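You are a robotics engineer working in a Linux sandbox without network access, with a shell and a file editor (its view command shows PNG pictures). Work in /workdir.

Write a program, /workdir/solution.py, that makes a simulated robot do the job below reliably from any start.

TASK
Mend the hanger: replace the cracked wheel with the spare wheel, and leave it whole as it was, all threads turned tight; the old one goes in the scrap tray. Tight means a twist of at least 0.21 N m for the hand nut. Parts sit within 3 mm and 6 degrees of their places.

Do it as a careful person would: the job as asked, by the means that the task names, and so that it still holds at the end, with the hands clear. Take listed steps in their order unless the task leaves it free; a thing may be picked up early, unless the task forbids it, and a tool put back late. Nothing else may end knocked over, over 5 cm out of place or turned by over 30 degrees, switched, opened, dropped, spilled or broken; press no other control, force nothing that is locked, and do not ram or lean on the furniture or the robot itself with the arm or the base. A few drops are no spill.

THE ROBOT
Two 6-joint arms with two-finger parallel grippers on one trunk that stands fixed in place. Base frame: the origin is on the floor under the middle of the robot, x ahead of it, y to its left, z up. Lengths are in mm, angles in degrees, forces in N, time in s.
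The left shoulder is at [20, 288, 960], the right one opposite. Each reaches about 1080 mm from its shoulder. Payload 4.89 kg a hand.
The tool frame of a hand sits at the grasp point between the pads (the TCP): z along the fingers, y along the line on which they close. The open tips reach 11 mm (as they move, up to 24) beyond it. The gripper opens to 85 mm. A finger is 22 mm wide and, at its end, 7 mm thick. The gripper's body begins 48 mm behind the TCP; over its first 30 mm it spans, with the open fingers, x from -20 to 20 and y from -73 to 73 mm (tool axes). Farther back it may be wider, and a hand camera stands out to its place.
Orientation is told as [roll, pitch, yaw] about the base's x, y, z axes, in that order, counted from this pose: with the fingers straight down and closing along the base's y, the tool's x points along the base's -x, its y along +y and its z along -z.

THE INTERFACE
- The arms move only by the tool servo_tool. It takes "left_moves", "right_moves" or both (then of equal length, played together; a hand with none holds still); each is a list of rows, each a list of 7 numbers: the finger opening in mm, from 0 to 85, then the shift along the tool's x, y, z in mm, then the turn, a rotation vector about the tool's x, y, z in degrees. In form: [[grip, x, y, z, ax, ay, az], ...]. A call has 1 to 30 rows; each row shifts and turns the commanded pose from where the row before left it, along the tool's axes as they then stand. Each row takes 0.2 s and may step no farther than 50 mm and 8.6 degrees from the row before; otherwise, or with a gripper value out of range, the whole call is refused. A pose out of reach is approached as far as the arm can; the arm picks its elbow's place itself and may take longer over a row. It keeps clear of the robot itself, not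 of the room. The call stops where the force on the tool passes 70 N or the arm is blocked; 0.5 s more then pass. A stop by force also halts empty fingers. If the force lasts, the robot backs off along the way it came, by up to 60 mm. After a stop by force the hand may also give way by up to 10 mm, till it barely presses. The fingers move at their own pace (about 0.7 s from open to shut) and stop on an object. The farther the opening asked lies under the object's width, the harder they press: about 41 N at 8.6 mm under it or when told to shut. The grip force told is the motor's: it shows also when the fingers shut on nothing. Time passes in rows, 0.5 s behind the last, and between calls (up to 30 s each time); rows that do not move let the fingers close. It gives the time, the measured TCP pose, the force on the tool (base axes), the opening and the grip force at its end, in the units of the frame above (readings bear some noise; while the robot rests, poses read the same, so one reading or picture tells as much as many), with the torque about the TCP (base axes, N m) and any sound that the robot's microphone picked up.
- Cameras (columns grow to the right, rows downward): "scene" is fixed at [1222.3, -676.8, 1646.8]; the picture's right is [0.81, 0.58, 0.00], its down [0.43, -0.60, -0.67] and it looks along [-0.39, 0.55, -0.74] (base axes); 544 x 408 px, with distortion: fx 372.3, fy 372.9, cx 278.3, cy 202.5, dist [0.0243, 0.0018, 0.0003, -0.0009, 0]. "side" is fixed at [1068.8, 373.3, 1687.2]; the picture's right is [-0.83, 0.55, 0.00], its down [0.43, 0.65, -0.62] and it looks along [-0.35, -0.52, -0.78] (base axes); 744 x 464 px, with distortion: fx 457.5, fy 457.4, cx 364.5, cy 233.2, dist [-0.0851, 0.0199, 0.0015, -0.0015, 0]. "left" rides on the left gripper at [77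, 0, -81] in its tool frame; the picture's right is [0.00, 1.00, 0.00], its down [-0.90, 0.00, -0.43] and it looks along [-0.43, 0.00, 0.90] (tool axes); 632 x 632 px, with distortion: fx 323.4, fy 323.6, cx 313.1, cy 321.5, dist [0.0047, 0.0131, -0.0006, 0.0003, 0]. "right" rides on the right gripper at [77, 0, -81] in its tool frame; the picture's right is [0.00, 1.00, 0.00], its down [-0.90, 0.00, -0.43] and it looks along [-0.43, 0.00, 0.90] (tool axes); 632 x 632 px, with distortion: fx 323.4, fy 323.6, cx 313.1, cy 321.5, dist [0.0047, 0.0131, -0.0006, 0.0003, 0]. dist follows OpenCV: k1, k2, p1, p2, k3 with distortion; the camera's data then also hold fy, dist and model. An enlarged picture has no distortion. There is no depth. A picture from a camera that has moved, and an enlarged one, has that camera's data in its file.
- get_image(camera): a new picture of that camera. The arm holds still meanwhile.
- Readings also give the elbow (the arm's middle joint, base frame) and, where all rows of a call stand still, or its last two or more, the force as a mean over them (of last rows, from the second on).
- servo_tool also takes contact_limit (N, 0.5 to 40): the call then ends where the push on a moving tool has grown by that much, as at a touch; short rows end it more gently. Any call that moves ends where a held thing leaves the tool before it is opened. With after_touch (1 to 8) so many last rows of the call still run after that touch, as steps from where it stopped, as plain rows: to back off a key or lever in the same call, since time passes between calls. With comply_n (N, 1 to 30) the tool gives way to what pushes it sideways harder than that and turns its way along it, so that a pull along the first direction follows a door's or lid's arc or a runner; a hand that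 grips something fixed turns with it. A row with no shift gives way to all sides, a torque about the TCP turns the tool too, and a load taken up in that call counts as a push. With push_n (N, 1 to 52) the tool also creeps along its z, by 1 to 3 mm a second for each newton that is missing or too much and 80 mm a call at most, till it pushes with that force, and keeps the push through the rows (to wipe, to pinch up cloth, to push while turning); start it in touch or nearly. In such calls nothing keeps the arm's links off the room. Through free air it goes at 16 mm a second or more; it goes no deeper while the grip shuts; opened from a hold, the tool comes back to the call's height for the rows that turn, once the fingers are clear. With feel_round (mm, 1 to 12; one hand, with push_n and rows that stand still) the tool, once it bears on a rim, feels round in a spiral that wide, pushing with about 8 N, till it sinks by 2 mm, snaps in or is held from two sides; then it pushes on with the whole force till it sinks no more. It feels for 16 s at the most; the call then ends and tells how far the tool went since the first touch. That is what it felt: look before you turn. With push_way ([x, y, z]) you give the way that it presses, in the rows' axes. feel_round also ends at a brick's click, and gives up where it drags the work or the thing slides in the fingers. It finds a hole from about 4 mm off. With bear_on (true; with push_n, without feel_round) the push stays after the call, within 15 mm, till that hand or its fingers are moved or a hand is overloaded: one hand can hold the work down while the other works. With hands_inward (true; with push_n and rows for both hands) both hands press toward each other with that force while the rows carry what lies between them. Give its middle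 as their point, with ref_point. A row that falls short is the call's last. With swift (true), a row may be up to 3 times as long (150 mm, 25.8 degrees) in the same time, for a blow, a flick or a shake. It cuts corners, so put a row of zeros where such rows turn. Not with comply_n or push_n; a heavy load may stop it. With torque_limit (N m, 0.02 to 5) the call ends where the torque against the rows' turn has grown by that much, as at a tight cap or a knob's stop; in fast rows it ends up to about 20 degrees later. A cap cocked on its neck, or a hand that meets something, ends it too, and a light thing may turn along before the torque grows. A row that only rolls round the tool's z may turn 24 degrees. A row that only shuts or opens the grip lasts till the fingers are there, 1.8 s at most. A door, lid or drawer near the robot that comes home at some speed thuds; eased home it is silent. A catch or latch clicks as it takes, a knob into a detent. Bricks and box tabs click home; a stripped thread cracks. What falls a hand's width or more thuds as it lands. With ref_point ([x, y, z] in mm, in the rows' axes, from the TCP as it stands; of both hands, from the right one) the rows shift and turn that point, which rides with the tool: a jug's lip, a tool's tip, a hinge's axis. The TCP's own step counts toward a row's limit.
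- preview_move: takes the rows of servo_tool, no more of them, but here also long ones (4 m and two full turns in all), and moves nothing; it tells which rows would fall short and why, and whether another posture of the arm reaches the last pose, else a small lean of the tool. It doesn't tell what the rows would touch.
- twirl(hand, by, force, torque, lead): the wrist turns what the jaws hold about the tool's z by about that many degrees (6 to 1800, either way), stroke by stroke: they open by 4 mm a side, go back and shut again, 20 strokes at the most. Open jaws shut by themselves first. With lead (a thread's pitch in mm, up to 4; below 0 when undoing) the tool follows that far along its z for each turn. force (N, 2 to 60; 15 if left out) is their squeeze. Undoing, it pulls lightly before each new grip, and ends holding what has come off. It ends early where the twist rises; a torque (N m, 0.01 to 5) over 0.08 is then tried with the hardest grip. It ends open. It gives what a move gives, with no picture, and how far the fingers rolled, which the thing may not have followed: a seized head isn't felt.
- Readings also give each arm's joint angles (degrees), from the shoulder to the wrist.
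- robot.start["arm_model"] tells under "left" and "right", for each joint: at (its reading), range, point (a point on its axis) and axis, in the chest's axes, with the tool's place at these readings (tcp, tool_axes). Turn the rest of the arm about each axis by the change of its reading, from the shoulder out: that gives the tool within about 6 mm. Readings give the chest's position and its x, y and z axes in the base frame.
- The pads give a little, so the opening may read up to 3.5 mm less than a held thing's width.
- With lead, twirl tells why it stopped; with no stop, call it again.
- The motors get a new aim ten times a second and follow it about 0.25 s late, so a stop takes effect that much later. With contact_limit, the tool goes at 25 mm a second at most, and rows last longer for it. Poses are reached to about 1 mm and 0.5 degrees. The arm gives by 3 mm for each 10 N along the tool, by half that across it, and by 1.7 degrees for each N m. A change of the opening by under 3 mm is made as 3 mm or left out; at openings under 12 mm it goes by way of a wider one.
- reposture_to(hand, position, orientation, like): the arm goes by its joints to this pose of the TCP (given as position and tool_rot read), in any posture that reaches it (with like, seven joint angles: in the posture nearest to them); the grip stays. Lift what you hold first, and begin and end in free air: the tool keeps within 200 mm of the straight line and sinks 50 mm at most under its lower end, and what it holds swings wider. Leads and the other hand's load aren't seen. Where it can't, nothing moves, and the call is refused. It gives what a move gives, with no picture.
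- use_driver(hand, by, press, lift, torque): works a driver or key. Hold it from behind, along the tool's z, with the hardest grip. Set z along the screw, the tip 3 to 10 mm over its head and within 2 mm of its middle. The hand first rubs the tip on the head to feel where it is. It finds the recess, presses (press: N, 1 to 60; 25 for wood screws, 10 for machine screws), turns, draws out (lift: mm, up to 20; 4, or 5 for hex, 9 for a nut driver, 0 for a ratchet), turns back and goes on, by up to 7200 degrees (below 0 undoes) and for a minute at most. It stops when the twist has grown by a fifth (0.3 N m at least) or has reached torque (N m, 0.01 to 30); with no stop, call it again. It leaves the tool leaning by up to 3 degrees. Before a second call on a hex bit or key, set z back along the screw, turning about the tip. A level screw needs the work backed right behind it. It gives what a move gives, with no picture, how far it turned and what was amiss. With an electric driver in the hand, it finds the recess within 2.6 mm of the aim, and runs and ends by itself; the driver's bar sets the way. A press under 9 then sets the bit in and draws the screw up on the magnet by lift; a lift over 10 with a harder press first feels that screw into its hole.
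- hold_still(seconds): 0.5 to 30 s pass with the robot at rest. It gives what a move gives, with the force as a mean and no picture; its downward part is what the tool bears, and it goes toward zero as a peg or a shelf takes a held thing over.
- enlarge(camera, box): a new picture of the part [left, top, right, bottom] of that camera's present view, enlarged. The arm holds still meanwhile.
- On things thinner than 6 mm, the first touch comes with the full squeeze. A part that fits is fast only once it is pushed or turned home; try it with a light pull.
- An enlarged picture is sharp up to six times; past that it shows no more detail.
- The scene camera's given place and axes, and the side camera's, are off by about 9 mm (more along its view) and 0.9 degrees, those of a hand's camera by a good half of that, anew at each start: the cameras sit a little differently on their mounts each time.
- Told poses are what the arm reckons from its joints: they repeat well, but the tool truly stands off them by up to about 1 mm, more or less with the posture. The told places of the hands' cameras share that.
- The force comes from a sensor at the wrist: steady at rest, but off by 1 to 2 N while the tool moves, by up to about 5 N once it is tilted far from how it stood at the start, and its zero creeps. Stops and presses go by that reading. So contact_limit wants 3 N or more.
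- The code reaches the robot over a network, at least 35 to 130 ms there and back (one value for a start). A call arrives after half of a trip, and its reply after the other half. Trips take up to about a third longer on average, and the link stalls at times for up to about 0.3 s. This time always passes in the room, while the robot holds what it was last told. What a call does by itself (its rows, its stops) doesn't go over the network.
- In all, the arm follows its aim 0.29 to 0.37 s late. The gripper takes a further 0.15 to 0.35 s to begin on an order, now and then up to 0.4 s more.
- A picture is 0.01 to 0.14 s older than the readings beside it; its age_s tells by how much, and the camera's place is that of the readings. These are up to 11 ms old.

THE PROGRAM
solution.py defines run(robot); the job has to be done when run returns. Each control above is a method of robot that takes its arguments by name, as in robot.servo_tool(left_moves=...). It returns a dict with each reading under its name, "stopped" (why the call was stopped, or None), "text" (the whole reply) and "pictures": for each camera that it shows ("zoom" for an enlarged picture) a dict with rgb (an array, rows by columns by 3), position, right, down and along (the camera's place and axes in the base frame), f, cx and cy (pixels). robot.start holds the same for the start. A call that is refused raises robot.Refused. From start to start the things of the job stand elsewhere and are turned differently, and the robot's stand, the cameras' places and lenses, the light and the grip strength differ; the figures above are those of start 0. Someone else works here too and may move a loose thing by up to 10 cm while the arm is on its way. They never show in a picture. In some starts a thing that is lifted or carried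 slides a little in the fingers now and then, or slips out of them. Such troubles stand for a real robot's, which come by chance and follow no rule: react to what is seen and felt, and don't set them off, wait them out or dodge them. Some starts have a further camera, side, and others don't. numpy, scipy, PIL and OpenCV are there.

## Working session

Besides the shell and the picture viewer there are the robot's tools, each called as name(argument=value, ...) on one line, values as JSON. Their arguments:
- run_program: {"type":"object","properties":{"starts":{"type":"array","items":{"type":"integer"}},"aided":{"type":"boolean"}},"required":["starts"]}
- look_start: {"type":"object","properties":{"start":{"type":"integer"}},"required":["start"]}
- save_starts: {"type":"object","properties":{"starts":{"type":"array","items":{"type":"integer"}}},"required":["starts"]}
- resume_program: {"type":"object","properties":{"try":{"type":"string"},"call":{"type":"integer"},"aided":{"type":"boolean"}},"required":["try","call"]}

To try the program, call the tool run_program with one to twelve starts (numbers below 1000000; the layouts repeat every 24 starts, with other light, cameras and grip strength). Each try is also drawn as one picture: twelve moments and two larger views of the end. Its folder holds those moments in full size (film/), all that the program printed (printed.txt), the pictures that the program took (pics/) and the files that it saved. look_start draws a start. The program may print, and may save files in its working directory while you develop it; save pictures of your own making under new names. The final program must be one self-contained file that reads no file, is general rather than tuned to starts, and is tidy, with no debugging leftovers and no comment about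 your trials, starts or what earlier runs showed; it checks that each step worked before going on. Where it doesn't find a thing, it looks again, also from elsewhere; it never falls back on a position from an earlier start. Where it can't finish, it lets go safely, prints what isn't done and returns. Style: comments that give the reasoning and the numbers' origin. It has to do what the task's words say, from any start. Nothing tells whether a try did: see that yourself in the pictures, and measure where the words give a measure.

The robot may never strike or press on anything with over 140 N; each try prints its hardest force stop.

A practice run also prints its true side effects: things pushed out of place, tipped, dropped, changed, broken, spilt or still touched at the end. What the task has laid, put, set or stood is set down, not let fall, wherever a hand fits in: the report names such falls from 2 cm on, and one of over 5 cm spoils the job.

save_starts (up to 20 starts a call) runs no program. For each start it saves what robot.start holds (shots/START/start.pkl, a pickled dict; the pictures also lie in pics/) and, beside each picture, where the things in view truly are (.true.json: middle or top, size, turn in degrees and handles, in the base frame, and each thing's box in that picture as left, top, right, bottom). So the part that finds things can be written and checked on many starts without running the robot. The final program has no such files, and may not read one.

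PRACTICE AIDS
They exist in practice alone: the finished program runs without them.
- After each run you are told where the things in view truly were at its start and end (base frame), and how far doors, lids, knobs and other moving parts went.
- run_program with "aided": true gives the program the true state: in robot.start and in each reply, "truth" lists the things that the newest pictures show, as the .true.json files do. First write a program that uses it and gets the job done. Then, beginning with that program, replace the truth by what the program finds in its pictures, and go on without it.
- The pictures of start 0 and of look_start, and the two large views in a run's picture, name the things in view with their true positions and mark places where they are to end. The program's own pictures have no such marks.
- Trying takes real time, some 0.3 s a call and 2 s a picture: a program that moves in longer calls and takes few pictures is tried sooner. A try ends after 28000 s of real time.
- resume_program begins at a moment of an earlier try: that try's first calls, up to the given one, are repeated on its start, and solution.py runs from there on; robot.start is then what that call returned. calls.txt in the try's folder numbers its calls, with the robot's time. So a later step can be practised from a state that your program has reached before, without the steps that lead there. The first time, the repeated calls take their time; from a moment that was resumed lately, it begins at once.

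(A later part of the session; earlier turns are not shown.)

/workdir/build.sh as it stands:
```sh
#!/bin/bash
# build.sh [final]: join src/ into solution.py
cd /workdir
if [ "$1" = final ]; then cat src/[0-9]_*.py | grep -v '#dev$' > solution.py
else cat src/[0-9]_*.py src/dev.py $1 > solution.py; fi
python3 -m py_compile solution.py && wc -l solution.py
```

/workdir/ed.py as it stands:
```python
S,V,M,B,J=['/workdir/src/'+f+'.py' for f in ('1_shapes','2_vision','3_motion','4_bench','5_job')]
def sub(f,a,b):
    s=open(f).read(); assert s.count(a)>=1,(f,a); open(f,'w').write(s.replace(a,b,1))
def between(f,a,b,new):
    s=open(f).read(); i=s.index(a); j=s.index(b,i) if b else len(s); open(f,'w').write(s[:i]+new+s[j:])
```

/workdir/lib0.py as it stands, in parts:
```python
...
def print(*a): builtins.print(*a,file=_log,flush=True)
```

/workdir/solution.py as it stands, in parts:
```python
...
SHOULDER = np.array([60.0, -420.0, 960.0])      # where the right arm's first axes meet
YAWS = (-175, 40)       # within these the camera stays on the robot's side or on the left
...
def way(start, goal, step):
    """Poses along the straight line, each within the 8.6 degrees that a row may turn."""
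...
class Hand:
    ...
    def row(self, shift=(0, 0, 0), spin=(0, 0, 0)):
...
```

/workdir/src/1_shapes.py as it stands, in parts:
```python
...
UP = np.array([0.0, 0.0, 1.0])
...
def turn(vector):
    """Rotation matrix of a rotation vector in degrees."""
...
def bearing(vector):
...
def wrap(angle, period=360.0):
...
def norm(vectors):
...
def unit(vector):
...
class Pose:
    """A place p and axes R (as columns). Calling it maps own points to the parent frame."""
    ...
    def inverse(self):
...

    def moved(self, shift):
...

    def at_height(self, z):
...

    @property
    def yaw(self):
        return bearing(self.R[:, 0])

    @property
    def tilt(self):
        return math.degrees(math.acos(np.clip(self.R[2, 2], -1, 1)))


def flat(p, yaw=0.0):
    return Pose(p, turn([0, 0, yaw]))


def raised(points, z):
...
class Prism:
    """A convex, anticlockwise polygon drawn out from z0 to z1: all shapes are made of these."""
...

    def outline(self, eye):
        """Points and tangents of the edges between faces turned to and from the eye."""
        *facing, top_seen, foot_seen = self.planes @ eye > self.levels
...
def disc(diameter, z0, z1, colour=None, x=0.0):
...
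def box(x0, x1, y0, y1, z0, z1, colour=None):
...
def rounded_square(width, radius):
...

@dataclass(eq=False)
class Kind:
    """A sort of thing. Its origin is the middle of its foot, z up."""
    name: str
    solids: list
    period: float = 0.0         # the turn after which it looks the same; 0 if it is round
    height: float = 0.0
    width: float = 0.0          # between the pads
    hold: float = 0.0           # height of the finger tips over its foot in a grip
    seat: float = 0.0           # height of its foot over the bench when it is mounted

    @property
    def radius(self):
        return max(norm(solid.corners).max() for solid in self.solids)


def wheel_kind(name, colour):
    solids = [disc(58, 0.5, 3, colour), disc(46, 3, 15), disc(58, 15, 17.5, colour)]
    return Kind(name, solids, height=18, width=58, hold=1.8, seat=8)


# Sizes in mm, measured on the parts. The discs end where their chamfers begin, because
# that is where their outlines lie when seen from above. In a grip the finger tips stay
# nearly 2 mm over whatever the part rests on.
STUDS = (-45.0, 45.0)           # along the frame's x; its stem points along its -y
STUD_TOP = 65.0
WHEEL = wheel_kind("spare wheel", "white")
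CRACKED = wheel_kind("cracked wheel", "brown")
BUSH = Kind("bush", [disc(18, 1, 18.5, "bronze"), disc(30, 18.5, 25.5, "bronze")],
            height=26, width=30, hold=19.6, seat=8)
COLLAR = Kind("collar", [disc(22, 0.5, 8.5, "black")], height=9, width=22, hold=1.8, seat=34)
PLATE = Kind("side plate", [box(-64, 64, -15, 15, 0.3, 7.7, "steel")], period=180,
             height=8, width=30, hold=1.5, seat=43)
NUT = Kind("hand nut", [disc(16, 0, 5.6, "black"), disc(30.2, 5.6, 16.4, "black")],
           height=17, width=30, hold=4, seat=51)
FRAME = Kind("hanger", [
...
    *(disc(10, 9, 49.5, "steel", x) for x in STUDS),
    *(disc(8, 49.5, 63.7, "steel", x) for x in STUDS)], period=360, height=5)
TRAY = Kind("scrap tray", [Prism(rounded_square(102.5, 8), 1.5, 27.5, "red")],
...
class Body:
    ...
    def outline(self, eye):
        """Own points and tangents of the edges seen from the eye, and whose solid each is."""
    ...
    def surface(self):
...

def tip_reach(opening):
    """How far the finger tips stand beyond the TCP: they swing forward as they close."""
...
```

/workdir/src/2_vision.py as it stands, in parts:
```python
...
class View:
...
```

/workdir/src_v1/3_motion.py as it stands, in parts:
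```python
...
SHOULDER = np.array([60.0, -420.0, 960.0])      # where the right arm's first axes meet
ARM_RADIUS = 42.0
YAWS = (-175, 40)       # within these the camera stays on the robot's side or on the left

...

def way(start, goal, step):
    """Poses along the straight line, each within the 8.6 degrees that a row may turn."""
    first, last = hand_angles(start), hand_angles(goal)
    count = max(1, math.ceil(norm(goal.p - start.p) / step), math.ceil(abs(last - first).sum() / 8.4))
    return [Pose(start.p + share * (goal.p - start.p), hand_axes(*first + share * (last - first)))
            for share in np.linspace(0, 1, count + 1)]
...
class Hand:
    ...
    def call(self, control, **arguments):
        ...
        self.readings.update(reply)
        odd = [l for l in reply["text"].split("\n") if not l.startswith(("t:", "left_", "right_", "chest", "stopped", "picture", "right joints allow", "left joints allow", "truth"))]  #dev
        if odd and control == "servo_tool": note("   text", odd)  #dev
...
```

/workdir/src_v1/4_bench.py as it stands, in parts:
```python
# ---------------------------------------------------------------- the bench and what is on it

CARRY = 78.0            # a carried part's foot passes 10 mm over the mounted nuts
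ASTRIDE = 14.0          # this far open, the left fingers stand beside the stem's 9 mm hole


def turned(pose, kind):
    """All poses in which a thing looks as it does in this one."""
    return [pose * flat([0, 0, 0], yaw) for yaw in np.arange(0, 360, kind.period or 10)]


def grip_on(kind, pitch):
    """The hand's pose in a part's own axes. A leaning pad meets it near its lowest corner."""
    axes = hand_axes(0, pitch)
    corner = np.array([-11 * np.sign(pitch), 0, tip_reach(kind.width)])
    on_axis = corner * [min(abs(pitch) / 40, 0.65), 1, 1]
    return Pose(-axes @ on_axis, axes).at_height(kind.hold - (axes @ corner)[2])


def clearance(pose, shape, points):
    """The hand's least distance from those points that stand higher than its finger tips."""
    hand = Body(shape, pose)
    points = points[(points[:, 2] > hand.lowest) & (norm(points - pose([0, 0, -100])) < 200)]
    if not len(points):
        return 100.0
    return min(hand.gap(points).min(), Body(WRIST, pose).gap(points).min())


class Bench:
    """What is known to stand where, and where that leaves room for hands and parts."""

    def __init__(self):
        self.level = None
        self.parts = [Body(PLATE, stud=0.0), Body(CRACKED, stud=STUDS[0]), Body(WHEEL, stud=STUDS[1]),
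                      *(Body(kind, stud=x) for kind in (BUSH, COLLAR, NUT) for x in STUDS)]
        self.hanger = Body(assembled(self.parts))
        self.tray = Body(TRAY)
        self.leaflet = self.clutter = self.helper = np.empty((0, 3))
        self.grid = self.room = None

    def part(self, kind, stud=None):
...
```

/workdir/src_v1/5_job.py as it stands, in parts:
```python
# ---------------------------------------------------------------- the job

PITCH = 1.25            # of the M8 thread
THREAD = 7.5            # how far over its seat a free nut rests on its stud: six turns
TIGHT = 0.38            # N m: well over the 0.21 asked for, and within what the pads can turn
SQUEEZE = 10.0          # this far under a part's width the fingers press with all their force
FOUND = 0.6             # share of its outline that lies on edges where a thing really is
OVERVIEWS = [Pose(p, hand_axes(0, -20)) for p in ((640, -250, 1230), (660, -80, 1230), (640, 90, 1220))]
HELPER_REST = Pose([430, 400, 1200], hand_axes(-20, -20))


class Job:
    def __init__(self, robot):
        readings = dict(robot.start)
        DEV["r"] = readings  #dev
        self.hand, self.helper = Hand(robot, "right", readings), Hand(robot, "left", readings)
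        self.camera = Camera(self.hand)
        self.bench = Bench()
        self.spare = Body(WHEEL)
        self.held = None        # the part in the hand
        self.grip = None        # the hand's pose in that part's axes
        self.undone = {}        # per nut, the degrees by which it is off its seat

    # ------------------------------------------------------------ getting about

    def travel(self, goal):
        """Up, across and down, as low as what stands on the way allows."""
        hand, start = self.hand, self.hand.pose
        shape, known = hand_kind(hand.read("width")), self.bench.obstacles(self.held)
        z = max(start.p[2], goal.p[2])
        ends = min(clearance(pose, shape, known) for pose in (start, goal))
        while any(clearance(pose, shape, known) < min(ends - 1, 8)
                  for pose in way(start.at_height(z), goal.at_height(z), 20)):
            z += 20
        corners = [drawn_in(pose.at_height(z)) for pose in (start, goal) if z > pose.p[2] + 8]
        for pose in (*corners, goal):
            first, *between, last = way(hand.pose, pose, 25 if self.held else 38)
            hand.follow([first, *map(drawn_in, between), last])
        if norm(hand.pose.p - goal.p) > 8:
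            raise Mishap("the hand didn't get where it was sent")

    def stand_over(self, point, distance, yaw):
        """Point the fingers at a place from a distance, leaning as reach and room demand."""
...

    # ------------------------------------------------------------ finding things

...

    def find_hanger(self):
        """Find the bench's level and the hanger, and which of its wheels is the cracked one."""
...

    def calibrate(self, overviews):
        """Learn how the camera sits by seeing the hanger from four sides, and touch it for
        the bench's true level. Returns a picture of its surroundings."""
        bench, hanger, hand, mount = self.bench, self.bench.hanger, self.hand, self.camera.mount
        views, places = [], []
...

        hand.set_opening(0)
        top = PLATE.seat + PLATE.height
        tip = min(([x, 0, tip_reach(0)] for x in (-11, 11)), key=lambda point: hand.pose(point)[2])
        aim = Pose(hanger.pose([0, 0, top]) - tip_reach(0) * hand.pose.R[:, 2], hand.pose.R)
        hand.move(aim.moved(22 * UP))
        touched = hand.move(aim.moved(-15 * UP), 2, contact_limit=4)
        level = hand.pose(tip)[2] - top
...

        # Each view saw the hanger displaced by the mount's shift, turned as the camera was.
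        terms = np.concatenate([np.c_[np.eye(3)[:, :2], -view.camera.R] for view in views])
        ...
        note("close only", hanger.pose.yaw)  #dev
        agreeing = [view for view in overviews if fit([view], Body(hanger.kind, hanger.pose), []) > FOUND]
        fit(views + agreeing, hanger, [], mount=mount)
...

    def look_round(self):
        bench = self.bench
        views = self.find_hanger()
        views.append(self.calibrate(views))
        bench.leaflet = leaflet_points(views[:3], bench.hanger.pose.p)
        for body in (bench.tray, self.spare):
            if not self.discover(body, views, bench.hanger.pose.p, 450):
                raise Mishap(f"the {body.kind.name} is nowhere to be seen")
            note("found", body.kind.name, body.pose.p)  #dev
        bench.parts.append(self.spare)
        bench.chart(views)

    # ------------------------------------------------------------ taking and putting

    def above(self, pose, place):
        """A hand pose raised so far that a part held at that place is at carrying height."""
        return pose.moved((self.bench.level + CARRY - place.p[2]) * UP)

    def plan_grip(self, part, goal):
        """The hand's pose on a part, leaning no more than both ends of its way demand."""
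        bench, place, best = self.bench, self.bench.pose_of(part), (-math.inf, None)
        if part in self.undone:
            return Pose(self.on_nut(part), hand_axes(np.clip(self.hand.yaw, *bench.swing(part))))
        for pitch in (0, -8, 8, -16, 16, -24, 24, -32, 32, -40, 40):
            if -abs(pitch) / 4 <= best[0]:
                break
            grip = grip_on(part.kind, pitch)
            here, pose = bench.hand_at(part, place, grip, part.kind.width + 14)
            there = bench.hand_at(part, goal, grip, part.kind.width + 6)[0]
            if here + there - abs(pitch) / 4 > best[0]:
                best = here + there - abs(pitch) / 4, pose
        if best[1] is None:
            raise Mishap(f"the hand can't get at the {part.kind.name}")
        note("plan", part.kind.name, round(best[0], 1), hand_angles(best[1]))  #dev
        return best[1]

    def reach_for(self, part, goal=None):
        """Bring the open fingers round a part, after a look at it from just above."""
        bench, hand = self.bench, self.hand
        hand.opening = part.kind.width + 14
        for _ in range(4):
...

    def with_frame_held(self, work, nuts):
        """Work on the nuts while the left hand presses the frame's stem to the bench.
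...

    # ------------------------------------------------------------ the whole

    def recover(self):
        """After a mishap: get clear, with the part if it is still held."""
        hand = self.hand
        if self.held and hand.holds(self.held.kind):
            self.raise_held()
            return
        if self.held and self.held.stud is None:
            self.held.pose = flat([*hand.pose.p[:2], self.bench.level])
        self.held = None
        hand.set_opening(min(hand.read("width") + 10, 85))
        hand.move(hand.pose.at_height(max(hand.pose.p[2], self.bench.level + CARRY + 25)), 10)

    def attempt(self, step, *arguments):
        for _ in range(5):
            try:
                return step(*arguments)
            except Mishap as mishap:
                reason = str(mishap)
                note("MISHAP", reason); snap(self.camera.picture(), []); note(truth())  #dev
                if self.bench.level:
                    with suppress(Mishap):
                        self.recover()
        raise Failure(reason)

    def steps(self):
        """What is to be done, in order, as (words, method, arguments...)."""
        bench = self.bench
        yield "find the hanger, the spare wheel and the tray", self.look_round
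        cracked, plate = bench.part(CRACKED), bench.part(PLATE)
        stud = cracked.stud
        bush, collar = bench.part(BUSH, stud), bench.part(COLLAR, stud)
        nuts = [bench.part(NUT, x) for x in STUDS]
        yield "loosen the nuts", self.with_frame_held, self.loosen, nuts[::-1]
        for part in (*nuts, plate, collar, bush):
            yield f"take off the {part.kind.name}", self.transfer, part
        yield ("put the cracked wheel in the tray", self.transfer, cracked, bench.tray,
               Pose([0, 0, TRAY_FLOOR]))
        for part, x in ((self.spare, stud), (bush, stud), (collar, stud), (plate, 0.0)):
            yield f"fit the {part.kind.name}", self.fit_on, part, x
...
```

```bash
cd /workdir && python3 - <<'E'
from ed import *
between(S,'''@dataclass(eq=False)
class Kind:''','''    def outline(self, eye):
        """Own points''','''@dataclass(eq=False)
class Kind:
    """A sort of thing. Its origin is the middle of its foot, z up."""
    name: str
    solids: list
    period: float = 0.0         # the turn after which it looks the same; 0 if it is round
    height: float = 0.0
    width: float = 0.0          # between the pads
    waist: float = 0.0          # height of the middle of what the pads press on
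    hold: float = 0.0           # height of the finger tips over its foot in a grip
    seat: float = 0.0           # height of its foot over the bench when it is mounted
    tilts: tuple = (0,)         # the different ways in which it can come to rest

    @property
    def radius(self):
        return max(norm(solid.corners).max() for solid in self.solids)


def wheel_kind(name, colour):
    solids = [disc(58, 0.5, 3, colour), disc(46, 3, 15), disc(58, 15, 17.5, colour)]
    return Kind(name, solids, height=18, width=58, waist=9, hold=1.8, seat=8, tilts=(0, 90))


# Sizes in mm, measured on the parts. The discs end where their chamfers begin, because
# that is where their outlines lie when seen from above. In a grip the finger tips stay
# nearly 2 mm over whatever the part rests on.
STUDS = (-45.0, 45.0)           # along the frame's x; its stem points along its -y
PITCH = 1.25                    # of their M8 thread
FREE = 6 * 360.0                # a free nut rests on its stud six turns over its seat
WHEEL = wheel_kind("spare wheel", "white")
CRACKED = wheel_kind("cracked wheel", "brown")
BUSH = Kind("bush", [disc(18, 1, 18.5, "bronze"), disc(30, 18.5, 25.5, "bronze")],
            height=26, width=30, waist=22, hold=19.6, seat=8, tilts=(0, 71, 180))
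COLLAR = Kind("collar", [disc(22, 0.5, 8.5, "black")],
              height=9, width=22, waist=4.5, hold=1.8, seat=34, tilts=(0, 90))
PLATE = Kind("side plate", [box(-64, 64, -15, 15, 0.3, 7.8, "steel")], period=180,
             height=8, width=30, waist=4, hold=1.5, seat=43)
NUT = Kind("hand nut", [disc(16, 0, 5.6, "black"), disc(30.2, 5.6, 16.4, "black")],
           height=17, width=30, waist=11, hold=4, seat=51, tilts=(0, 38, 90, 180))
FRAME = Kind("hanger", [
    Prism([(-72, 18), (-72, -18), (-24, -30), (24, -30), (72, -18), (72, 18)], 0, 4.8, "steel"),
    Prism([(-24.07, -29), (-20, -85), (20, -85), (24.07, -29)], 0, 4.8, "steel"),
    *(disc(10, 9, 49.5, "steel", x) for x in STUDS),
    *(disc(8, 49.5, 63.7, "steel", x) for x in STUDS)], period=360, height=65)
FRAME_THICKNESS = 5.0
TRAY = Kind("scrap tray", [Prism(rounded_square(102.5, 8), 1.5, 27.5, "red")],
            period=90, height=28)
TRAY_FLOOR = 4.0


def assembled(parts):
    """The frame and those of the parts that are on it, as one shape."""
    solids = [Prism(solid.corners + [part.stud, 0], solid.z0 + part.seat, solid.z1 + part.seat,
                    solid.colour)
              for part in parts if part.stud is not None for solid in part.kind.solids]
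    return Kind(FRAME.name, FRAME.solids + solids, FRAME.period, FRAME.height)


@dataclass(eq=False)
class Body:
    kind: Kind
    pose: Pose = None
    stud: float = None          # where along the frame's x it is mounted, if it is
    undone: float = 0.0         # the degrees by which a nut is turned off its seat

    def at(self, pose):
        return Body(self.kind, pose, undone=self.undone)

''')
between(S,'''    @property
    def lowest(self):''','''    @property
    def middle''','''    @property
    def seat(self):
        return self.kind.seat + np.clip(self.undone, 0, FREE) / 360 * PITCH

    @property
    def vertices(self):
        return self.pose(np.concatenate([solid.vertices for solid in self.kind.solids]))

    @property
    def lowest(self):
        return self.vertices[:, 2].min()

''')
sub(S,'''def tip_reach(opening):''','''def lying(kind, tilt):
    """The pose of a thing that rests on the origin, tipped toward x."""
    body = Body(kind, Pose(R=turn([0, tilt, 0])))
    return body.pose.moved([-body.middle[0], 0, -body.lowest]) if tilt else body.pose


def tip_reach(opening):''')
sub(M,'ARM_RADIUS = 42.0\n','ARM_RADIUS = 48.0       # wrist and forearm are 80 thick; the rest allows for doubt\n')
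sub(M,'''def way(start, goal, step):''','''def way(start, goal, step):''')
sub(M,'''    count = max(1, math.ceil(norm(goal.p - start.p) / step), math.ceil(abs(last - first).sum() / 8.4))
''','''    count = math.ceil(max(1, norm(goal.p - start.p) / step, abs(last - first).sum() / 8.4))
''')
sub(M,'''"truth"))]  #dev''','''"truth", "head pan", "hardest", "stops so"))]  #dev''')
open(B,'w').write('''# ---------------------------------------------------------------- the bench and what is on it

CARRY = 78.0            # a carried part's foot passes 10 mm over the mounted nuts
ASTRIDE = 14.0          # this far open, the left fingers stand beside the stem's 9 mm hole
TOPPLED = 25.0          # tilted by more than this, a bush no longer falls back on its foot
CELL = 3.0              # of the chart


def turned(pose, kind):
    """All poses in which a thing looks as it does in this one, as (cost, pose) pairs."""
    return [(0, pose * flat([0, 0, 0], yaw)) for yaw in np.arange(0, 360, kind.period or 10)]


def ways_down(spot, kind):
    """How a part may be left on a spot: upright if the grip allows, else so that it tips onto
    its foot, else on its side with its top toward the robot, ready for a second grip."""
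    ways = turned(spot, kind)
    for _, pose in [] if kind.period else turned(spot.moved(3 * UP), kind):
        ways += [(10, pose * lying(kind, 12)), (40 + 10 * pose.R[0, 0], pose * lying(kind, 100))]
    return ways


def stances(part):
    """Groups of poses in which a part can be gripped as if it stood upright there."""
    kind, pose = part.kind, part.pose
    if kind.period or pose.tilt < TOPPLED:
        return [turned(pose, kind)]
    waist = pose([0, 0, kind.waist])
    tips = max(part.lowest + 1.3, waist[2] - 9)
    stance = flat(waist, bearing(pose.R[:, 2])).at_height(tips - kind.hold)
    if pose.tilt > 165:
        return [turned(stance, kind)]
    return [[(0, stance * flat([0, 0, 0], yaw))] for yaw in (0, 180)]


def grip_on(kind, pitch):
    """The hand's pose in a part's own axes. A leaning pad meets it near its lowest corner."""
    axes = hand_axes(0, pitch)
    corner = np.array([-11 * np.sign(pitch), 0, tip_reach(kind.width)])
    on_axis = corner * [min(abs(pitch) / 40, 0.7), 1, 1]
    return Pose(-axes @ on_axis, axes).at_height(kind.hold - (axes @ corner)[2])


def closed_grip(part, hand_pose):
    """The grip once the pads have squared and centred a part. Its x points away from the wrist."""
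    seen = hand_pose.inverse() * part.pose
    axis = unit(seen.R[:, 2] * [1, 0, 1])
    across = [0, -math.copysign(1, axis[0]), 0]
    foot = seen([0, 0, part.kind.waist]) * [1, 0, 1] - part.kind.waist * axis
    return Pose(foot, np.column_stack([np.cross(across, axis), across, axis])).inverse()


def clearance(pose, shape, points):
    """The hand's least distance from those points that stand higher than its finger tips."""
    hand = Body(shape, pose)
    points = points[(points[:, 2] > hand.lowest) & (norm(points - pose([0, 0, -100])) < 200)]
    return np.r_[hand.gap(points), Body(WRIST, pose).gap(points), 100].min()


class Bench:
    """What is known to stand where, and where that leaves room for hands and parts."""

    def __init__(self):
        self.level = None
        self.top = Body(Kind("bench", []), Pose())
        self.spare, self.tray = Body(WHEEL), Body(TRAY)
        self.parts = [Body(PLATE, stud=0.0), Body(CRACKED, stud=STUDS[0]),
                      Body(WHEEL, stud=STUDS[1]), self.spare,
                      *(Body(kind, stud=x) for kind in (BUSH, COLLAR, NUT) for x in STUDS)]
        self.hanger = Body(assembled(self.parts))
        self.leaflet = self.clutter = self.helper = np.empty((0, 3))
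        self.grid = self.bare = self.inland = None
        self.blocked = []       # poses in which the hand met something unforeseen

    def part(self, kind, stud=None):
        return next(part for part in self.parts if part.kind is kind and stud in (None, part.stud))

    def placed(self, part):
        """A part as a body of its own, also if it is mounted."""
        if part.stud is None:
            return part.at(part.pose)
        return part.at(self.hanger.pose * Pose([part.stud, 0, part.seat]))

    def mounted(self):
        return [self.placed(part) for part in self.parts if part.stud is not None]

    def mount(self, part, stud):
        """Note that a part now sits on a stud, or with None that it has come off."""
        part.pose, part.stud = self.placed(part).pose, stud
        self.hanger.kind = assembled(self.parts)

    def stud_under(self, part):
        """On which stud a part sits as it should, if on any. A wheel has to be centred well
        enough for the bush to find its chamfer."""
        pose = self.hanger.pose.inverse() * part.pose
        askew = abs(wrap(pose.yaw, part.kind.period)) if part.kind.period else 0
        if abs(pose.p[2] - part.seat) < 3 and max(pose.tilt, askew) < 6:
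            studs = [0.0] if part.kind is PLATE else STUDS
            return next((x for x in studs if norm(pose.p[:2] - [x, 0]) < 2.2), None)
        return None

    def bodies(self, *but):
        return [body for body in (self.hanger, self.tray, *self.parts)
                if body.pose and body.stud is None and body not in but]

    def obstacles(self, but=None):
        hanger = Body(assembled(part for part in self.parts if part is not but), self.hanger.pose)
        bodies = [hanger, *self.bodies(self.hanger, but)]
        return np.concatenate([self.leaflet, self.helper,
                               *(body.surface() for body in bodies if body.pose)])

    def cover(self, bodies):
        """The cells of the chart over which things stand."""
        cells = np.zeros(self.grid.shape[:2], np.uint8)
        for body in bodies:
            for solid in body.kind.solids:
                corners = (body.pose(solid.vertices) - self.grid[0, 0])[:, 1::-1] / CELL
                cv2.fillConvexPoly(cells, cv2.convexHull(np.int32(corners.round())), 1)
        return cells > 0

    def chart(self, views):
        """Map the bare bench. Whatever else is there counts as clutter of unknown height."""
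        self.grid = grid = level_grid(self.hanger.pose.p, 420, CELL)
        bare = np.any([wooden(view.tones(grid)) & view.sees(grid) for view in views], 0)
        known = ndimage.distance_transform_edt(~self.cover(self.bodies())) * CELL < 14
        self.bare = ndimage.median_filter(bare | known, 5)
        # The floor can look like wood, but the bench surely reaches as far as what stands on it.
        feet = np.concatenate([self.leaflet[:1], *(body.vertices for body in self.bodies())])
        inside = np.minimum(grid - feet.min(0), feet.max(0) + [90, 0, 0] - grid)[..., :2]
        self.inland = inside.min(-1)
        strange = grid[::2, ::2][(~self.bare & (inside[..., 0] > 0))[::2, ::2]]
        self.clutter = np.concatenate([strange + height * UP for height in (20, 50, 85)])

    def arm_room(self, side, pose):
        """The gap between the arm and the leaflet, which stands as high as a lowered forearm."""
        return norm(arm_axis(side, pose)[:, None] - self.leaflet).min(initial=200) - ARM_RADIUS

    def choose(self, side, opening, options, lift, but=None):
        """Of (cost, pose) pairs the best by room and reach, as (score, pose); lift is how far
        the hand has to rise from there."""
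        shape, known, best = hand_kind(opening), self.obstacles(but), (-math.inf, None)
        clutter = self.clutter[norm(self.clutter - options[0][1].p) < 170]
        for cost, pose in sorted(options, key=lambda option: option[0]):
            if -cost <= best[0]:
                break
            ends = pose, pose.moved(lift * UP)
            reach = min(spare_reach(side, end) for end in ends)
            if reach < 0 or Body(shape, pose).lowest < self.level + 0.5:
                continue
            room = min(self.arm_room(side, pose), Body(WRIST, pose).lowest - self.level,
                       *(clearance(end, shape, known) for end in ends))
            score = min(room - 10, 0) + 0.4 * min(reach - 15, 0) - cost
            score -= 15 * sum(norm(pose.p - bad.p) < 30 and abs(pose.R[:, 1] @ bad.R[:, 1]) > 0.85
                              for bad in self.blocked)
            if room > 0.5 and score > best[0]:
                score += 0.25 * min(clearance(pose, shape, clutter) - 10, 0)
                best = max(best, (score, pose), key=lambda option: option[0])
        return best

    def hand_at(self, part, places, grip, opening):
        """The best hand pose, with its score, for a part that is or is to be at one of some
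        (cost, place) pairs. Half-way round its range the hand needs the least turning."""
        poses = [(cost, place * grip) for cost, place in places]
        options = [(cost + abs(hand_angles(pose)[0] + 50) / 60 + (180 - pose.tilt) / 8, pose)
                   for cost, pose in poses]
        return self.choose("right", opening, options, self.level + CARRY - places[0][1].p[2], part)

    def on_nut(self, nut):
        """Where the TCP belongs to grip a nut that is on its stud."""
        return self.placed(nut).pose(grip_on(NUT, 0).p)

    def swing(self, nut):
        """The widest range of yaws through which the hand can turn on a nut."""
        shape, known = hand_kind(NUT.width + 10), self.obstacles(nut)
        yaws = np.arange(YAWS[0], YAWS[1], 4)
        free = [spare_reach("right", pose.moved(16 * UP)) > 0 and
                min(clearance(pose.moved(z * UP), shape, known) for z in (0, 27)) > 5
                for pose in (Pose(self.on_nut(nut), hand_axes(yaw)) for yaw in yaws)]
        runs = [yaws[run] for run in ndimage.find_objects(ndimage.label(free)[0])]
        widest = max(runs, key=len, default=[])
        if len(widest) < 8:
            raise Mishap("there is no room to turn a nut")
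        return widest[0], widest[-1]

    def stem_hold(self):
        """The left hand's pose on the frame's stem: leaning back toward its own shoulder, so
        that both arms have room."""
        stem, options = self.hanger.pose([0, -70, FRAME_THICKNESS]), []
        ahead = bearing(stem - SHOULDER * [1, -1, 1])
        studs = cKDTree([self.hanger.pose([x, 0, 0])[:2] for x in STUDS])
        for extra in range(-20, 31, 5):
            for pitch in (-30, -35):
                axes = hand_axes(ahead + extra, pitch)
                pose = Pose(stem - axes @ [11, 0, tip_reach(ASTRIDE)], axes)
                apart = studs.query(pose([[-20, -65, -70], [-20, 65, -70]])[:, :2])[0].min()
                options.append((abs(extra) / 10 - min(apart, 85) / 2, pose))
        pose = self.choose("left", ASTRIDE, options, 15)[1]
        if pose is None:
            raise Mishap("the left hand can't get at the frame")
        return pose

    def free_spot(self, part):
        """A place on the bare bench near the hanger, with room for the fingers all round."""
        kind, bodies, plate = part.kind, self.bodies(part), self.part(PLATE)
        if kind is NUT and plate.stud is not None and self.spare.stud is None:
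            bodies.append(plate.at(self.free_spot(plate)))      # it is next and needs most room
        room = ndimage.distance_transform_edt(self.bare & ~self.cover(bodies)) * CELL
        room = np.minimum(room, self.inland + 18) - kind.width / 2
        cost = norm(self.grid - self.hanger.pose.p) / 25
        cost += np.maximum(norm((self.grid - SHOULDER)[..., :2]) - 860, 0)   # an upright hand's reach
        cost += sum(50 * (norm((self.grid - bad.p)[..., :2]) < 70) for bad in self.blocked)
        yaws, scores = range(0, 180, 15) if kind.period else [0], []
        for yaw in yaws:
            along = turn([0, 0, yaw])[:2, 0, None, None] * (kind.radius - kind.width / 2) / CELL
            least = np.min([ndimage.map_coordinates(room, np.indices(room.shape) + share * along,
                                                    order=0) for share in np.linspace(-1, 1, 7)], 0)
            scores.append(np.where(least < 12, -np.inf, np.minimum(least, 30) - cost))
        scores, best = np.array(scores), (-math.inf, None)
        for _ in range(80):     # the best spots are tried with hand and arm
            k, i, j = np.unravel_index(scores.argmax(), scores.shape)
            if scores[k, i, j] <= best[0] + 1:
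                break
            spot = flat(self.grid[i, j], yaws[k])
            ease = self.hand_at(part, turned(spot, kind), grip_on(kind, 0), kind.width + 14)[0]
            best = max(best, (scores[k, i, j] + 2 * ease, spot), key=lambda option: option[0])
            scores[k, max(i - 5, 0):i + 6, max(j - 5, 0):j + 6] = -np.inf
        if best[1] is None:
            raise Mishap(f"there is no room to put the {kind.name} down")
        note("spot", kind.name, round(best[0], 1), best[1].p, best[1].yaw, _)  #dev
        return best[1]


''')
E
python3 - <<'E'
import sys; sys.path.insert(0,'/workdir')
from ed import *
s=open(J).read()
def grab(a,b): i=s.index(a); return s[i:s.index(b,i)]
stand=grab('    def stand_over','    # ------------------------------------------------------------ finding')
find=grab('    def find_hanger','    def calibrate')
cal=grab('    def calibrate','    def look_round')
i=cal.index('        hand.set_opening(0)'); j=cal.index('        # Each view saw')
cal=cal[:i].rstrip('\n')+'''
        top = PLATE.seat + PLATE.height
        level = self.touch(hanger.pose([0, 0, top])) - top

'''+cal[j:]
cal=cal.replace('bench, hanger, hand, mount = self.bench, self.bench.hanger, self.hand, self.camera.mount','bench, hanger, mount = self.bench, self.bench.hanger, self.camera.mount')
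cal=cal.replace('''        agreeing = [view for view in overviews if fit([view], Body(hanger.kind, hanger.pose), []) > FOUND]''','''        agreeing = [view for view in overviews if fit([view], hanger.at(hanger.pose), []) > FOUND]''')
held=grab('    def with_frame_held','    # ------------------------------------------------------------ the whole')
open(J,'w').write('''# ---------------------------------------------------------------- the job

TIGHT = 0.38            # N m: well over the 0.21 asked for, and within what the pads can turn
SQUEEZE = 10.0          # this far under a part's width the fingers press with all their force
FOUND = 0.6             # share of its outline that lies on edges where a thing really is
OVERVIEWS = [Pose(p, hand_axes(0, -20))
             for p in ((640, -250, 1230), (660, -80, 1230), (640, 90, 1220))]
HELPER_REST = Pose([430, 400, 1200], hand_axes(-20, -20))


class Job:
    def __init__(self, robot):
        readings = dict(robot.start)
        DEV["r"] = readings  #dev
        self.hand, self.helper = Hand(robot, "right", readings), Hand(robot, "left", readings)
        self.camera = Camera(self.hand)
        self.bench = Bench()
        self.held = None        # the part in the hand
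        self.grip = None        # the hand's pose in that part's axes

    # ------------------------------------------------------------ getting about

    def carried(self, pose):
        """The held part as it would be with the hand at a pose."""
        return self.held.at(pose * self.grip.inverse())

    def travel(self, goal):
        """Up, across and down, as low as what stands on the way allows."""
        hand, start = self.hand, self.hand.pose
        shape, known = hand_kind(hand.read("width")), self.bench.obstacles(self.held)

        def room(pose):
            return min(clearance(pose, shape, known), self.bench.arm_room("right", pose),
                       self.carried(pose).gap(known).min() if self.held else math.inf)

        z, enough = max(start.p[2], goal.p[2]), min(room(start) - 1, room(goal) - 1, 8)
        while min(map(room, way(start.at_height(z), goal.at_height(z), 20))) < enough:
            z += 20
        corners = [drawn_in(pose.at_height(z)) for pose in (start, goal) if z > pose.p[2] + 4]
        for pose in (*corners, goal):
            first, *between, last = way(hand.pose, pose, 25 if self.held else 38)
            hand.follow([first, *map(drawn_in, between), last])
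        if norm(hand.pose.p - goal.p) > 8:
            self.bench.blocked.append(goal)
            raise Mishap("the hand didn't get where it was sent")

'''+stand+'''    def touch(self, point):
        """Feel with shut fingers how high the surface at a point truly is."""
        hand = self.hand
        hand.set_opening(0)
        tip = min(([x, 0, tip_reach(0)] for x in (-11, 11)), key=lambda end: hand.pose(end)[2])
        aim = Pose(point - tip_reach(0) * hand.pose.R[:, 2], hand.pose.R)
        hand.move(aim.moved(22 * UP))
        touched = hand.move(aim.moved(-15 * UP), 2, contact_limit=4)
        height = hand.pose(tip)[2]
        hand.move(aim.moved(35 * UP))
        if not touched:
            raise Mishap("the fingers didn't find the hanger where it was seen")
        return height

    # ------------------------------------------------------------ finding things

    def scenery(self, body):
        """All that can hide a body from the camera. The tray is hollow, so it doesn't count."""
        if self.held:
            self.held.pose = self.carried(self.hand.pose).pose
        return self.bench.bodies(body, self.bench.tray)

    def overviews(self):
        views = []
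        for pose in OVERVIEWS:
            self.travel(pose)
            views.append(self.camera.picture())
        return views

    def discover(self, body, views):
        """Search pictures for a thing that stands on the bench."""
        others, best = self.scenery(body), (0.25, None)
        for view in views:
            for score, pose in search(view, body.kind, Pose(self.bench.hanger.pose.p), 450):
                trial = body.at(pose)
                if score > best[0] and all(other.gap(trial.middle[None]) > 4 for other in others):
                    quality = fit([view], trial, others)
                    note("   candidate", body.kind.name, round(score, 2), round(quality, 2), trial.pose.p)  #dev
                    if quality > FOUND - 0.1 and score * quality > best[0]:
                        best = score * quality, trial.pose
        if best[1] is None:
            raise Mishap(f"the {body.kind.name} is nowhere to be seen")
        body.pose = best[1]
        note("found", body.kind.name, best[0], body.pose.p)  #dev

    def locate(self, body, views, half):
        """Search pictures from several places for a thing, however it lies and whatever on.
        Tells whether it was found within half each way of its last place."""
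        bench, kind, small = self.bench, body.kind, body in self.bench.parts
        others = bench.bodies(body, bench.tray, self.held)
        twins = [other.middle for other in others + bench.mounted() if other.kind is kind]
        starts = [Pose([*body.pose.p[:2], bench.level + z]) * lying(kind, tilt)
                  for z in ((0, 25, 50) if small else (0,)) for tilt in kind.tilts]
        hits = [(score, pose, view) for view in views for start in starts
                for score, pose in search(view, kind, start, half)]
        best = 0.3, None
        for score, pose, view in sorted(hits, key=lambda hit: -hit[0])[:36]:
            sight = body.at(pose).middle - view.camera.p
            # One picture leaves the height open: the others settle it.
            for z in (0, 6, -6, 12, -12) if small else (0,):
                trial = body.at(pose.moved(z * sight / sight[2]))
                if score < 0.2 or trial.lowest < bench.level - 3:
                    continue
                quality = fit(views, trial, others, ANY_WAY if small else ON_BENCH)
                gap = min([trial.lowest - bench.level]
                          + [other.gap(trial.vertices).min() for other in others])
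                if small and bench.stud_under(trial) is not None:
                    gap = 0
                # Things neither hover nor sink into each other.
                rank = score ** 0.25 * quality * np.interp(abs(gap), [1.5, 6], [1, 0.7])
                if quality > FOUND and rank > best[0] and all(
                        norm(trial.middle - twin) > 15 for twin in twins):
                    best = rank, trial.pose
                    note("   candidate", round(score, 2), round(quality, 2), round(gap, 1), trial.middle, round(trial.pose.tilt))  #dev
        note("locate", kind.name, best[0], best[1] and (body.at(best[1]).middle.round(1), round(best[1].tilt), truth(body.at(best[1])))); [snap(view, [body.at(best[1])] if best[1] else [], others) for view in views]  #dev
        if best[1]:
            body.pose = best[1] if best[1].tilt > 5 else flat(best[1].p, best[1].yaw)
            if abs(body.lowest - bench.level - 0.5) < 2.2:
                body.pose = body.pose.moved((bench.level + 0.5 - body.lowest) * UP * small)
        return best[1] is not None

    def hunt(self, body):
        """Look for a thing that has been moved or has fallen: nearby, then everywhere, and
        when it is found once more from close by."""
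        def from_around(distance, radius):
            views = []
            for yaw in (10, -65, -140):
                self.stand_over(body.pose.at_height(self.bench.level).p, distance, yaw)
                views.append(self.camera.close_up(body.middle, radius) if radius
                             else self.camera.picture())
            return views

        last = body.pose
        if not self.held:
            self.hand.opening = 85
        for wide in (False, True):
            views = self.overviews() if wide else from_around(210, None)
            if (self.locate(body, views, 330 if wide else 140)
                    and self.locate(body, from_around(140, body.kind.radius + 30), 16)):
                if body in self.bench.parts:
                    self.bench.mount(body, self.bench.stud_under(body))
                return
            body.pose = last
        raise Mishap(f"the {body.kind.name} is nowhere to be seen")

    def confirm(self, body, view=None):
        """Measure where a thing stands, from the hand's present place.

        If it isn't there any more it is looked for, and the answer is False: the hand has to
        come and measure anew.
        """
        view = view or self.camera.close_up(body.middle, body.kind.radius + 20)
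        trial, others = body.at(body.pose), self.scenery(body)
        quality = fit([view], trial, others)
        if quality < FOUND + 0.1:
            again = body.at(search(view, body.kind, body.pose, 16, 1)[0][1])
            better = fit([view], again, others)
            if better > quality + 0.05:
                trial, quality = again, better
        q0 = quality  #dev
        if body is self.bench.hanger:       # its parts have play; the frame has the studs
            frame = Body(FRAME, trial.pose)
            better = fit([view], frame, others + self.bench.mounted(), reaches=(2, 1, 0.6))
            if better > FOUND + 0.15:
                trial, quality = frame, (quality + better) / 2
        note("confirm", body.kind.name, q0, round(2 * quality - q0, 2), trial.pose.p, round(trial.pose.yaw, 1), "moved", trial.pose.p - body.pose.p, truth(body)); snap(view, [body.at(trial.pose)], others)  #dev
        if quality <= FOUND:
            self.hunt(body)
            return False
        body.pose = trial.pose
        return True

'''+find+cal+'''    def look_round(self):
        bench = self.bench
        views = self.find_hanger()
        views.append(self.calibrate(views))
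        bench.leaflet = leaflet_points(views[:3], bench.hanger.pose.p)
        self.discover(bench.tray, views)
        self.discover(bench.spare, views)
        bench.chart(views)

    # ------------------------------------------------------------ taking and putting

    def above(self, pose, part):
        """A hand pose raised so far that a part held there is at carrying height."""
        return pose.moved((self.bench.level + CARRY - part.lowest) * UP)

    def plan_grip(self, part, goals):
        """The hand's pose on a part and its opening: leaning no more than both ends of the way
        demand, and opened less where things are close."""
        bench, kind, placed = self.bench, part.kind, self.bench.placed(part)
        if kind is NUT and part.stud is not None:
            yaw = np.clip(self.hand.yaw, *bench.swing(part))
            return Pose(bench.on_nut(part), hand_axes(yaw)), kind.width + 14
        best = -math.inf, None
        for opening in (kind.width + 14, kind.width + 5):
            for pitch in sorted(range(-48, 49, 8), key=abs):
                for places in stances(placed) if -abs(pitch) / 5 > best[0] else []:
                    score, pose = bench.hand_at(part, places, grip_on(kind, pitch), opening)
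                    if score > best[0]:
                        grip = closed_grip(placed, pose)
                        score += bench.hand_at(part, goals, grip, kind.width + 6)[0]
                        best = max(best, (score, pose), key=lambda option: option[0])
            if best[1]:
                note("plan", kind.name, round(best[0], 1), hand_angles(best[1]), opening)  #dev
                return best[1], opening
        raise Mishap(f"the hand can't get at the {kind.name}")

    def reach_for(self, part, goals=None):
        """Bring the open fingers round a part, after a look at it from just above."""
        bench, hand = self.bench, self.hand
        for _ in range(4):
            before = bench.placed(part)
            pose, hand.opening = self.plan_grip(part, goals)
            self.travel(self.above(pose, before))
            if self.confirm(part if part.stud is None else bench.hanger):
                now = bench.placed(part)
                aim = now.pose * before.pose.inverse() * pose
                if not part.kind.period and abs(now.pose.R[2, 2]) > 0.99:   # its yaw means nothing
                    aim = pose.moved(now.middle - before.middle)
                if aim.near(pose):
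                    break
        else:
            raise Mishap(f"the {part.kind.name} doesn't stay in one place")
        hand.move(self.above(aim, now))
        if hand.move(aim, 5, contact_limit=6):
            if hand.pose.p[2] > aim.p[2] + 3:
                bench.blocked.append(aim)
                raise Mishap(f"the fingers met something beside the {part.kind.name}")
            aim = aim.at_height(hand.pose.p[2] + 1)     # that is what the part rests on
            hand.move(aim)
        hand.settle(aim)

    def take(self, part, goals):
        bench, hand = self.bench, self.hand
        self.reach_for(part, goals)
        if part.kind is NUT and part.stud is not None:
            self.unscrew(part)
            grip = grip_on(NUT, 0)
        else:
            hand.set_opening(part.kind.width - SQUEEZE)
            grip = closed_grip(bench.placed(part), hand.pose)
        note("gripped", part.kind.name, hand.read("width"), hand.read("gripper_force"), hand.read("force"))  #dev
        if not hand.holds(part.kind):
            raise Mishap(f"the fingers missed the {part.kind.name}")
        self.held, self.grip = part, grip
        bench.mount(part, None)
        self.raise_held()

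    def raise_held(self):
        """Straight up, and slowly: a part that binds on its stud would lift the frame."""
        self.hand.move(self.above(self.hand.pose, self.carried(self.hand.pose)), 6)
        note("   raised", self.hand.read("force"))  #dev
        self.check_held()

    def check_held(self):
        if not self.hand.holds(self.held.kind):
            raise Mishap(f"the {self.held.kind.name} slipped out")

    def check_grip(self, view):
        """See whether the held part has slid or turned between the pads."""
        self.check_held()
        tool, expected = self.hand.pose, self.carried(self.hand.pose)

        def fitted(x=0, z=0, angle=0):
            waist = Pose(expected.pose([0, 0, expected.kind.waist]), tool.R)
            slide = waist * Pose([x, 0, z], turn([0, angle, 0])) * waist.inverse()
            trial = expected.at(slide * expected.pose)
            return fit([view], trial, [], BETWEEN_PADS, tool.R), trial

        quality, seen = fitted()
        if quality < 0.85:
            wider = max((fitted(x, z, angle) for x in (-6, 0, 6) for z in (-4, 0, 4)
                         for angle in range(-30, 31, 6)), key=lambda option: option[0])
            if wider[0] > quality + 0.15:
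                quality, seen = wider
        # Along its line of sight the camera is good to 2 mm only.
        slide, sight = seen.middle - expected.middle, unit(expected.middle - view.camera.p)
        doubt = np.clip(slide @ sight, -2, 2) * sight
        tilt = (expected.pose.inverse() * seen.pose).tilt
        note("in hand", expected.kind.name, round(quality, 2), slide @ tool.R, round(tilt, 1), norm(slide - doubt), expected.middle, truth(seen)); snap(view, [seen])  #dev
        if quality > FOUND and tilt > (3 if expected.kind is PLATE else 5):
            self.grip = seen.pose.moved(-doubt).inverse() * tool
        elif quality > FOUND and norm(slide - doubt) > 1.2:
            self.grip = expected.pose.moved(slide - doubt).inverse() * tool

    def lower(self, aim, force):
        """Down till the held part bears on something. Returns how far over the aim that is."""
        hand = self.hand
        if not hand.move(hand.pose.at_height(aim.p[2] - 9), 2.5, contact_limit=force):
            raise Mishap(f"the {self.held.kind.name} found nothing to stand on")
        note("lowered", self.held.kind.name, hand.pose.p - aim.p, hand.read("force"))  #dev
        return hand.pose.p[2] - aim.p[2]

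    def thread(self, aim):
        """Lower the held part over its stud. It can catch on the stud's end, its shoulder or
        the wheel, 6.5 mm over its seat at the least: then try harder, and from all round."""
        high = self.lower(aim, 4)
        for k in range(10):
            if high < 3.5:
                break
            aside = turn([0, 0, 137.5 * k])[:, 0] * 0.85 * math.sqrt(k)
            self.hand.move(aim.moved(aside + (high + 2) * UP), 1)
            high = self.lower(aim, 9)
        return high

    def put(self, support, offsets):
        """Set the held part down at one of some (cost, offset) pairs from its support."""
        bench, hand, part = self.bench, self.hand, self.held
        opening = part.kind.width + 6
        for _ in range(5):
            before = support.pose
            goals = [(cost, before * offset) for cost, offset in offsets]
            pose = bench.hand_at(part, goals, self.grip, opening)[1]
            if pose is None:
                bench.blocked.append(goals[0][1] * self.grip)
                raise Mishap(f"the hand can't get to where the {part.kind.name} goes")
            final = self.carried(pose)
            self.travel(self.above(pose, final))
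            view = self.camera.close_up(final.pose.at_height(bench.level + 40).p, 100)
            self.check_grip(view)
            if support is bench.top or self.confirm(support, view):
                final.pose = support.pose * before.inverse() * final.pose
                aim = final.pose * self.grip
                if aim.near(pose):
                    break
        else:
            raise Mishap(f"the {support.kind.name} doesn't stay in one place")
        hand.move(self.above(aim, final))
        if support is bench.hanger:
            hand.settle(self.above(aim, final))
            arrived = self.thread(aim) < 3.5
        else:
            arrived = self.lower(aim, 5) < 6
        self.check_held()
        if not arrived:
            bench.blocked.append(aim)
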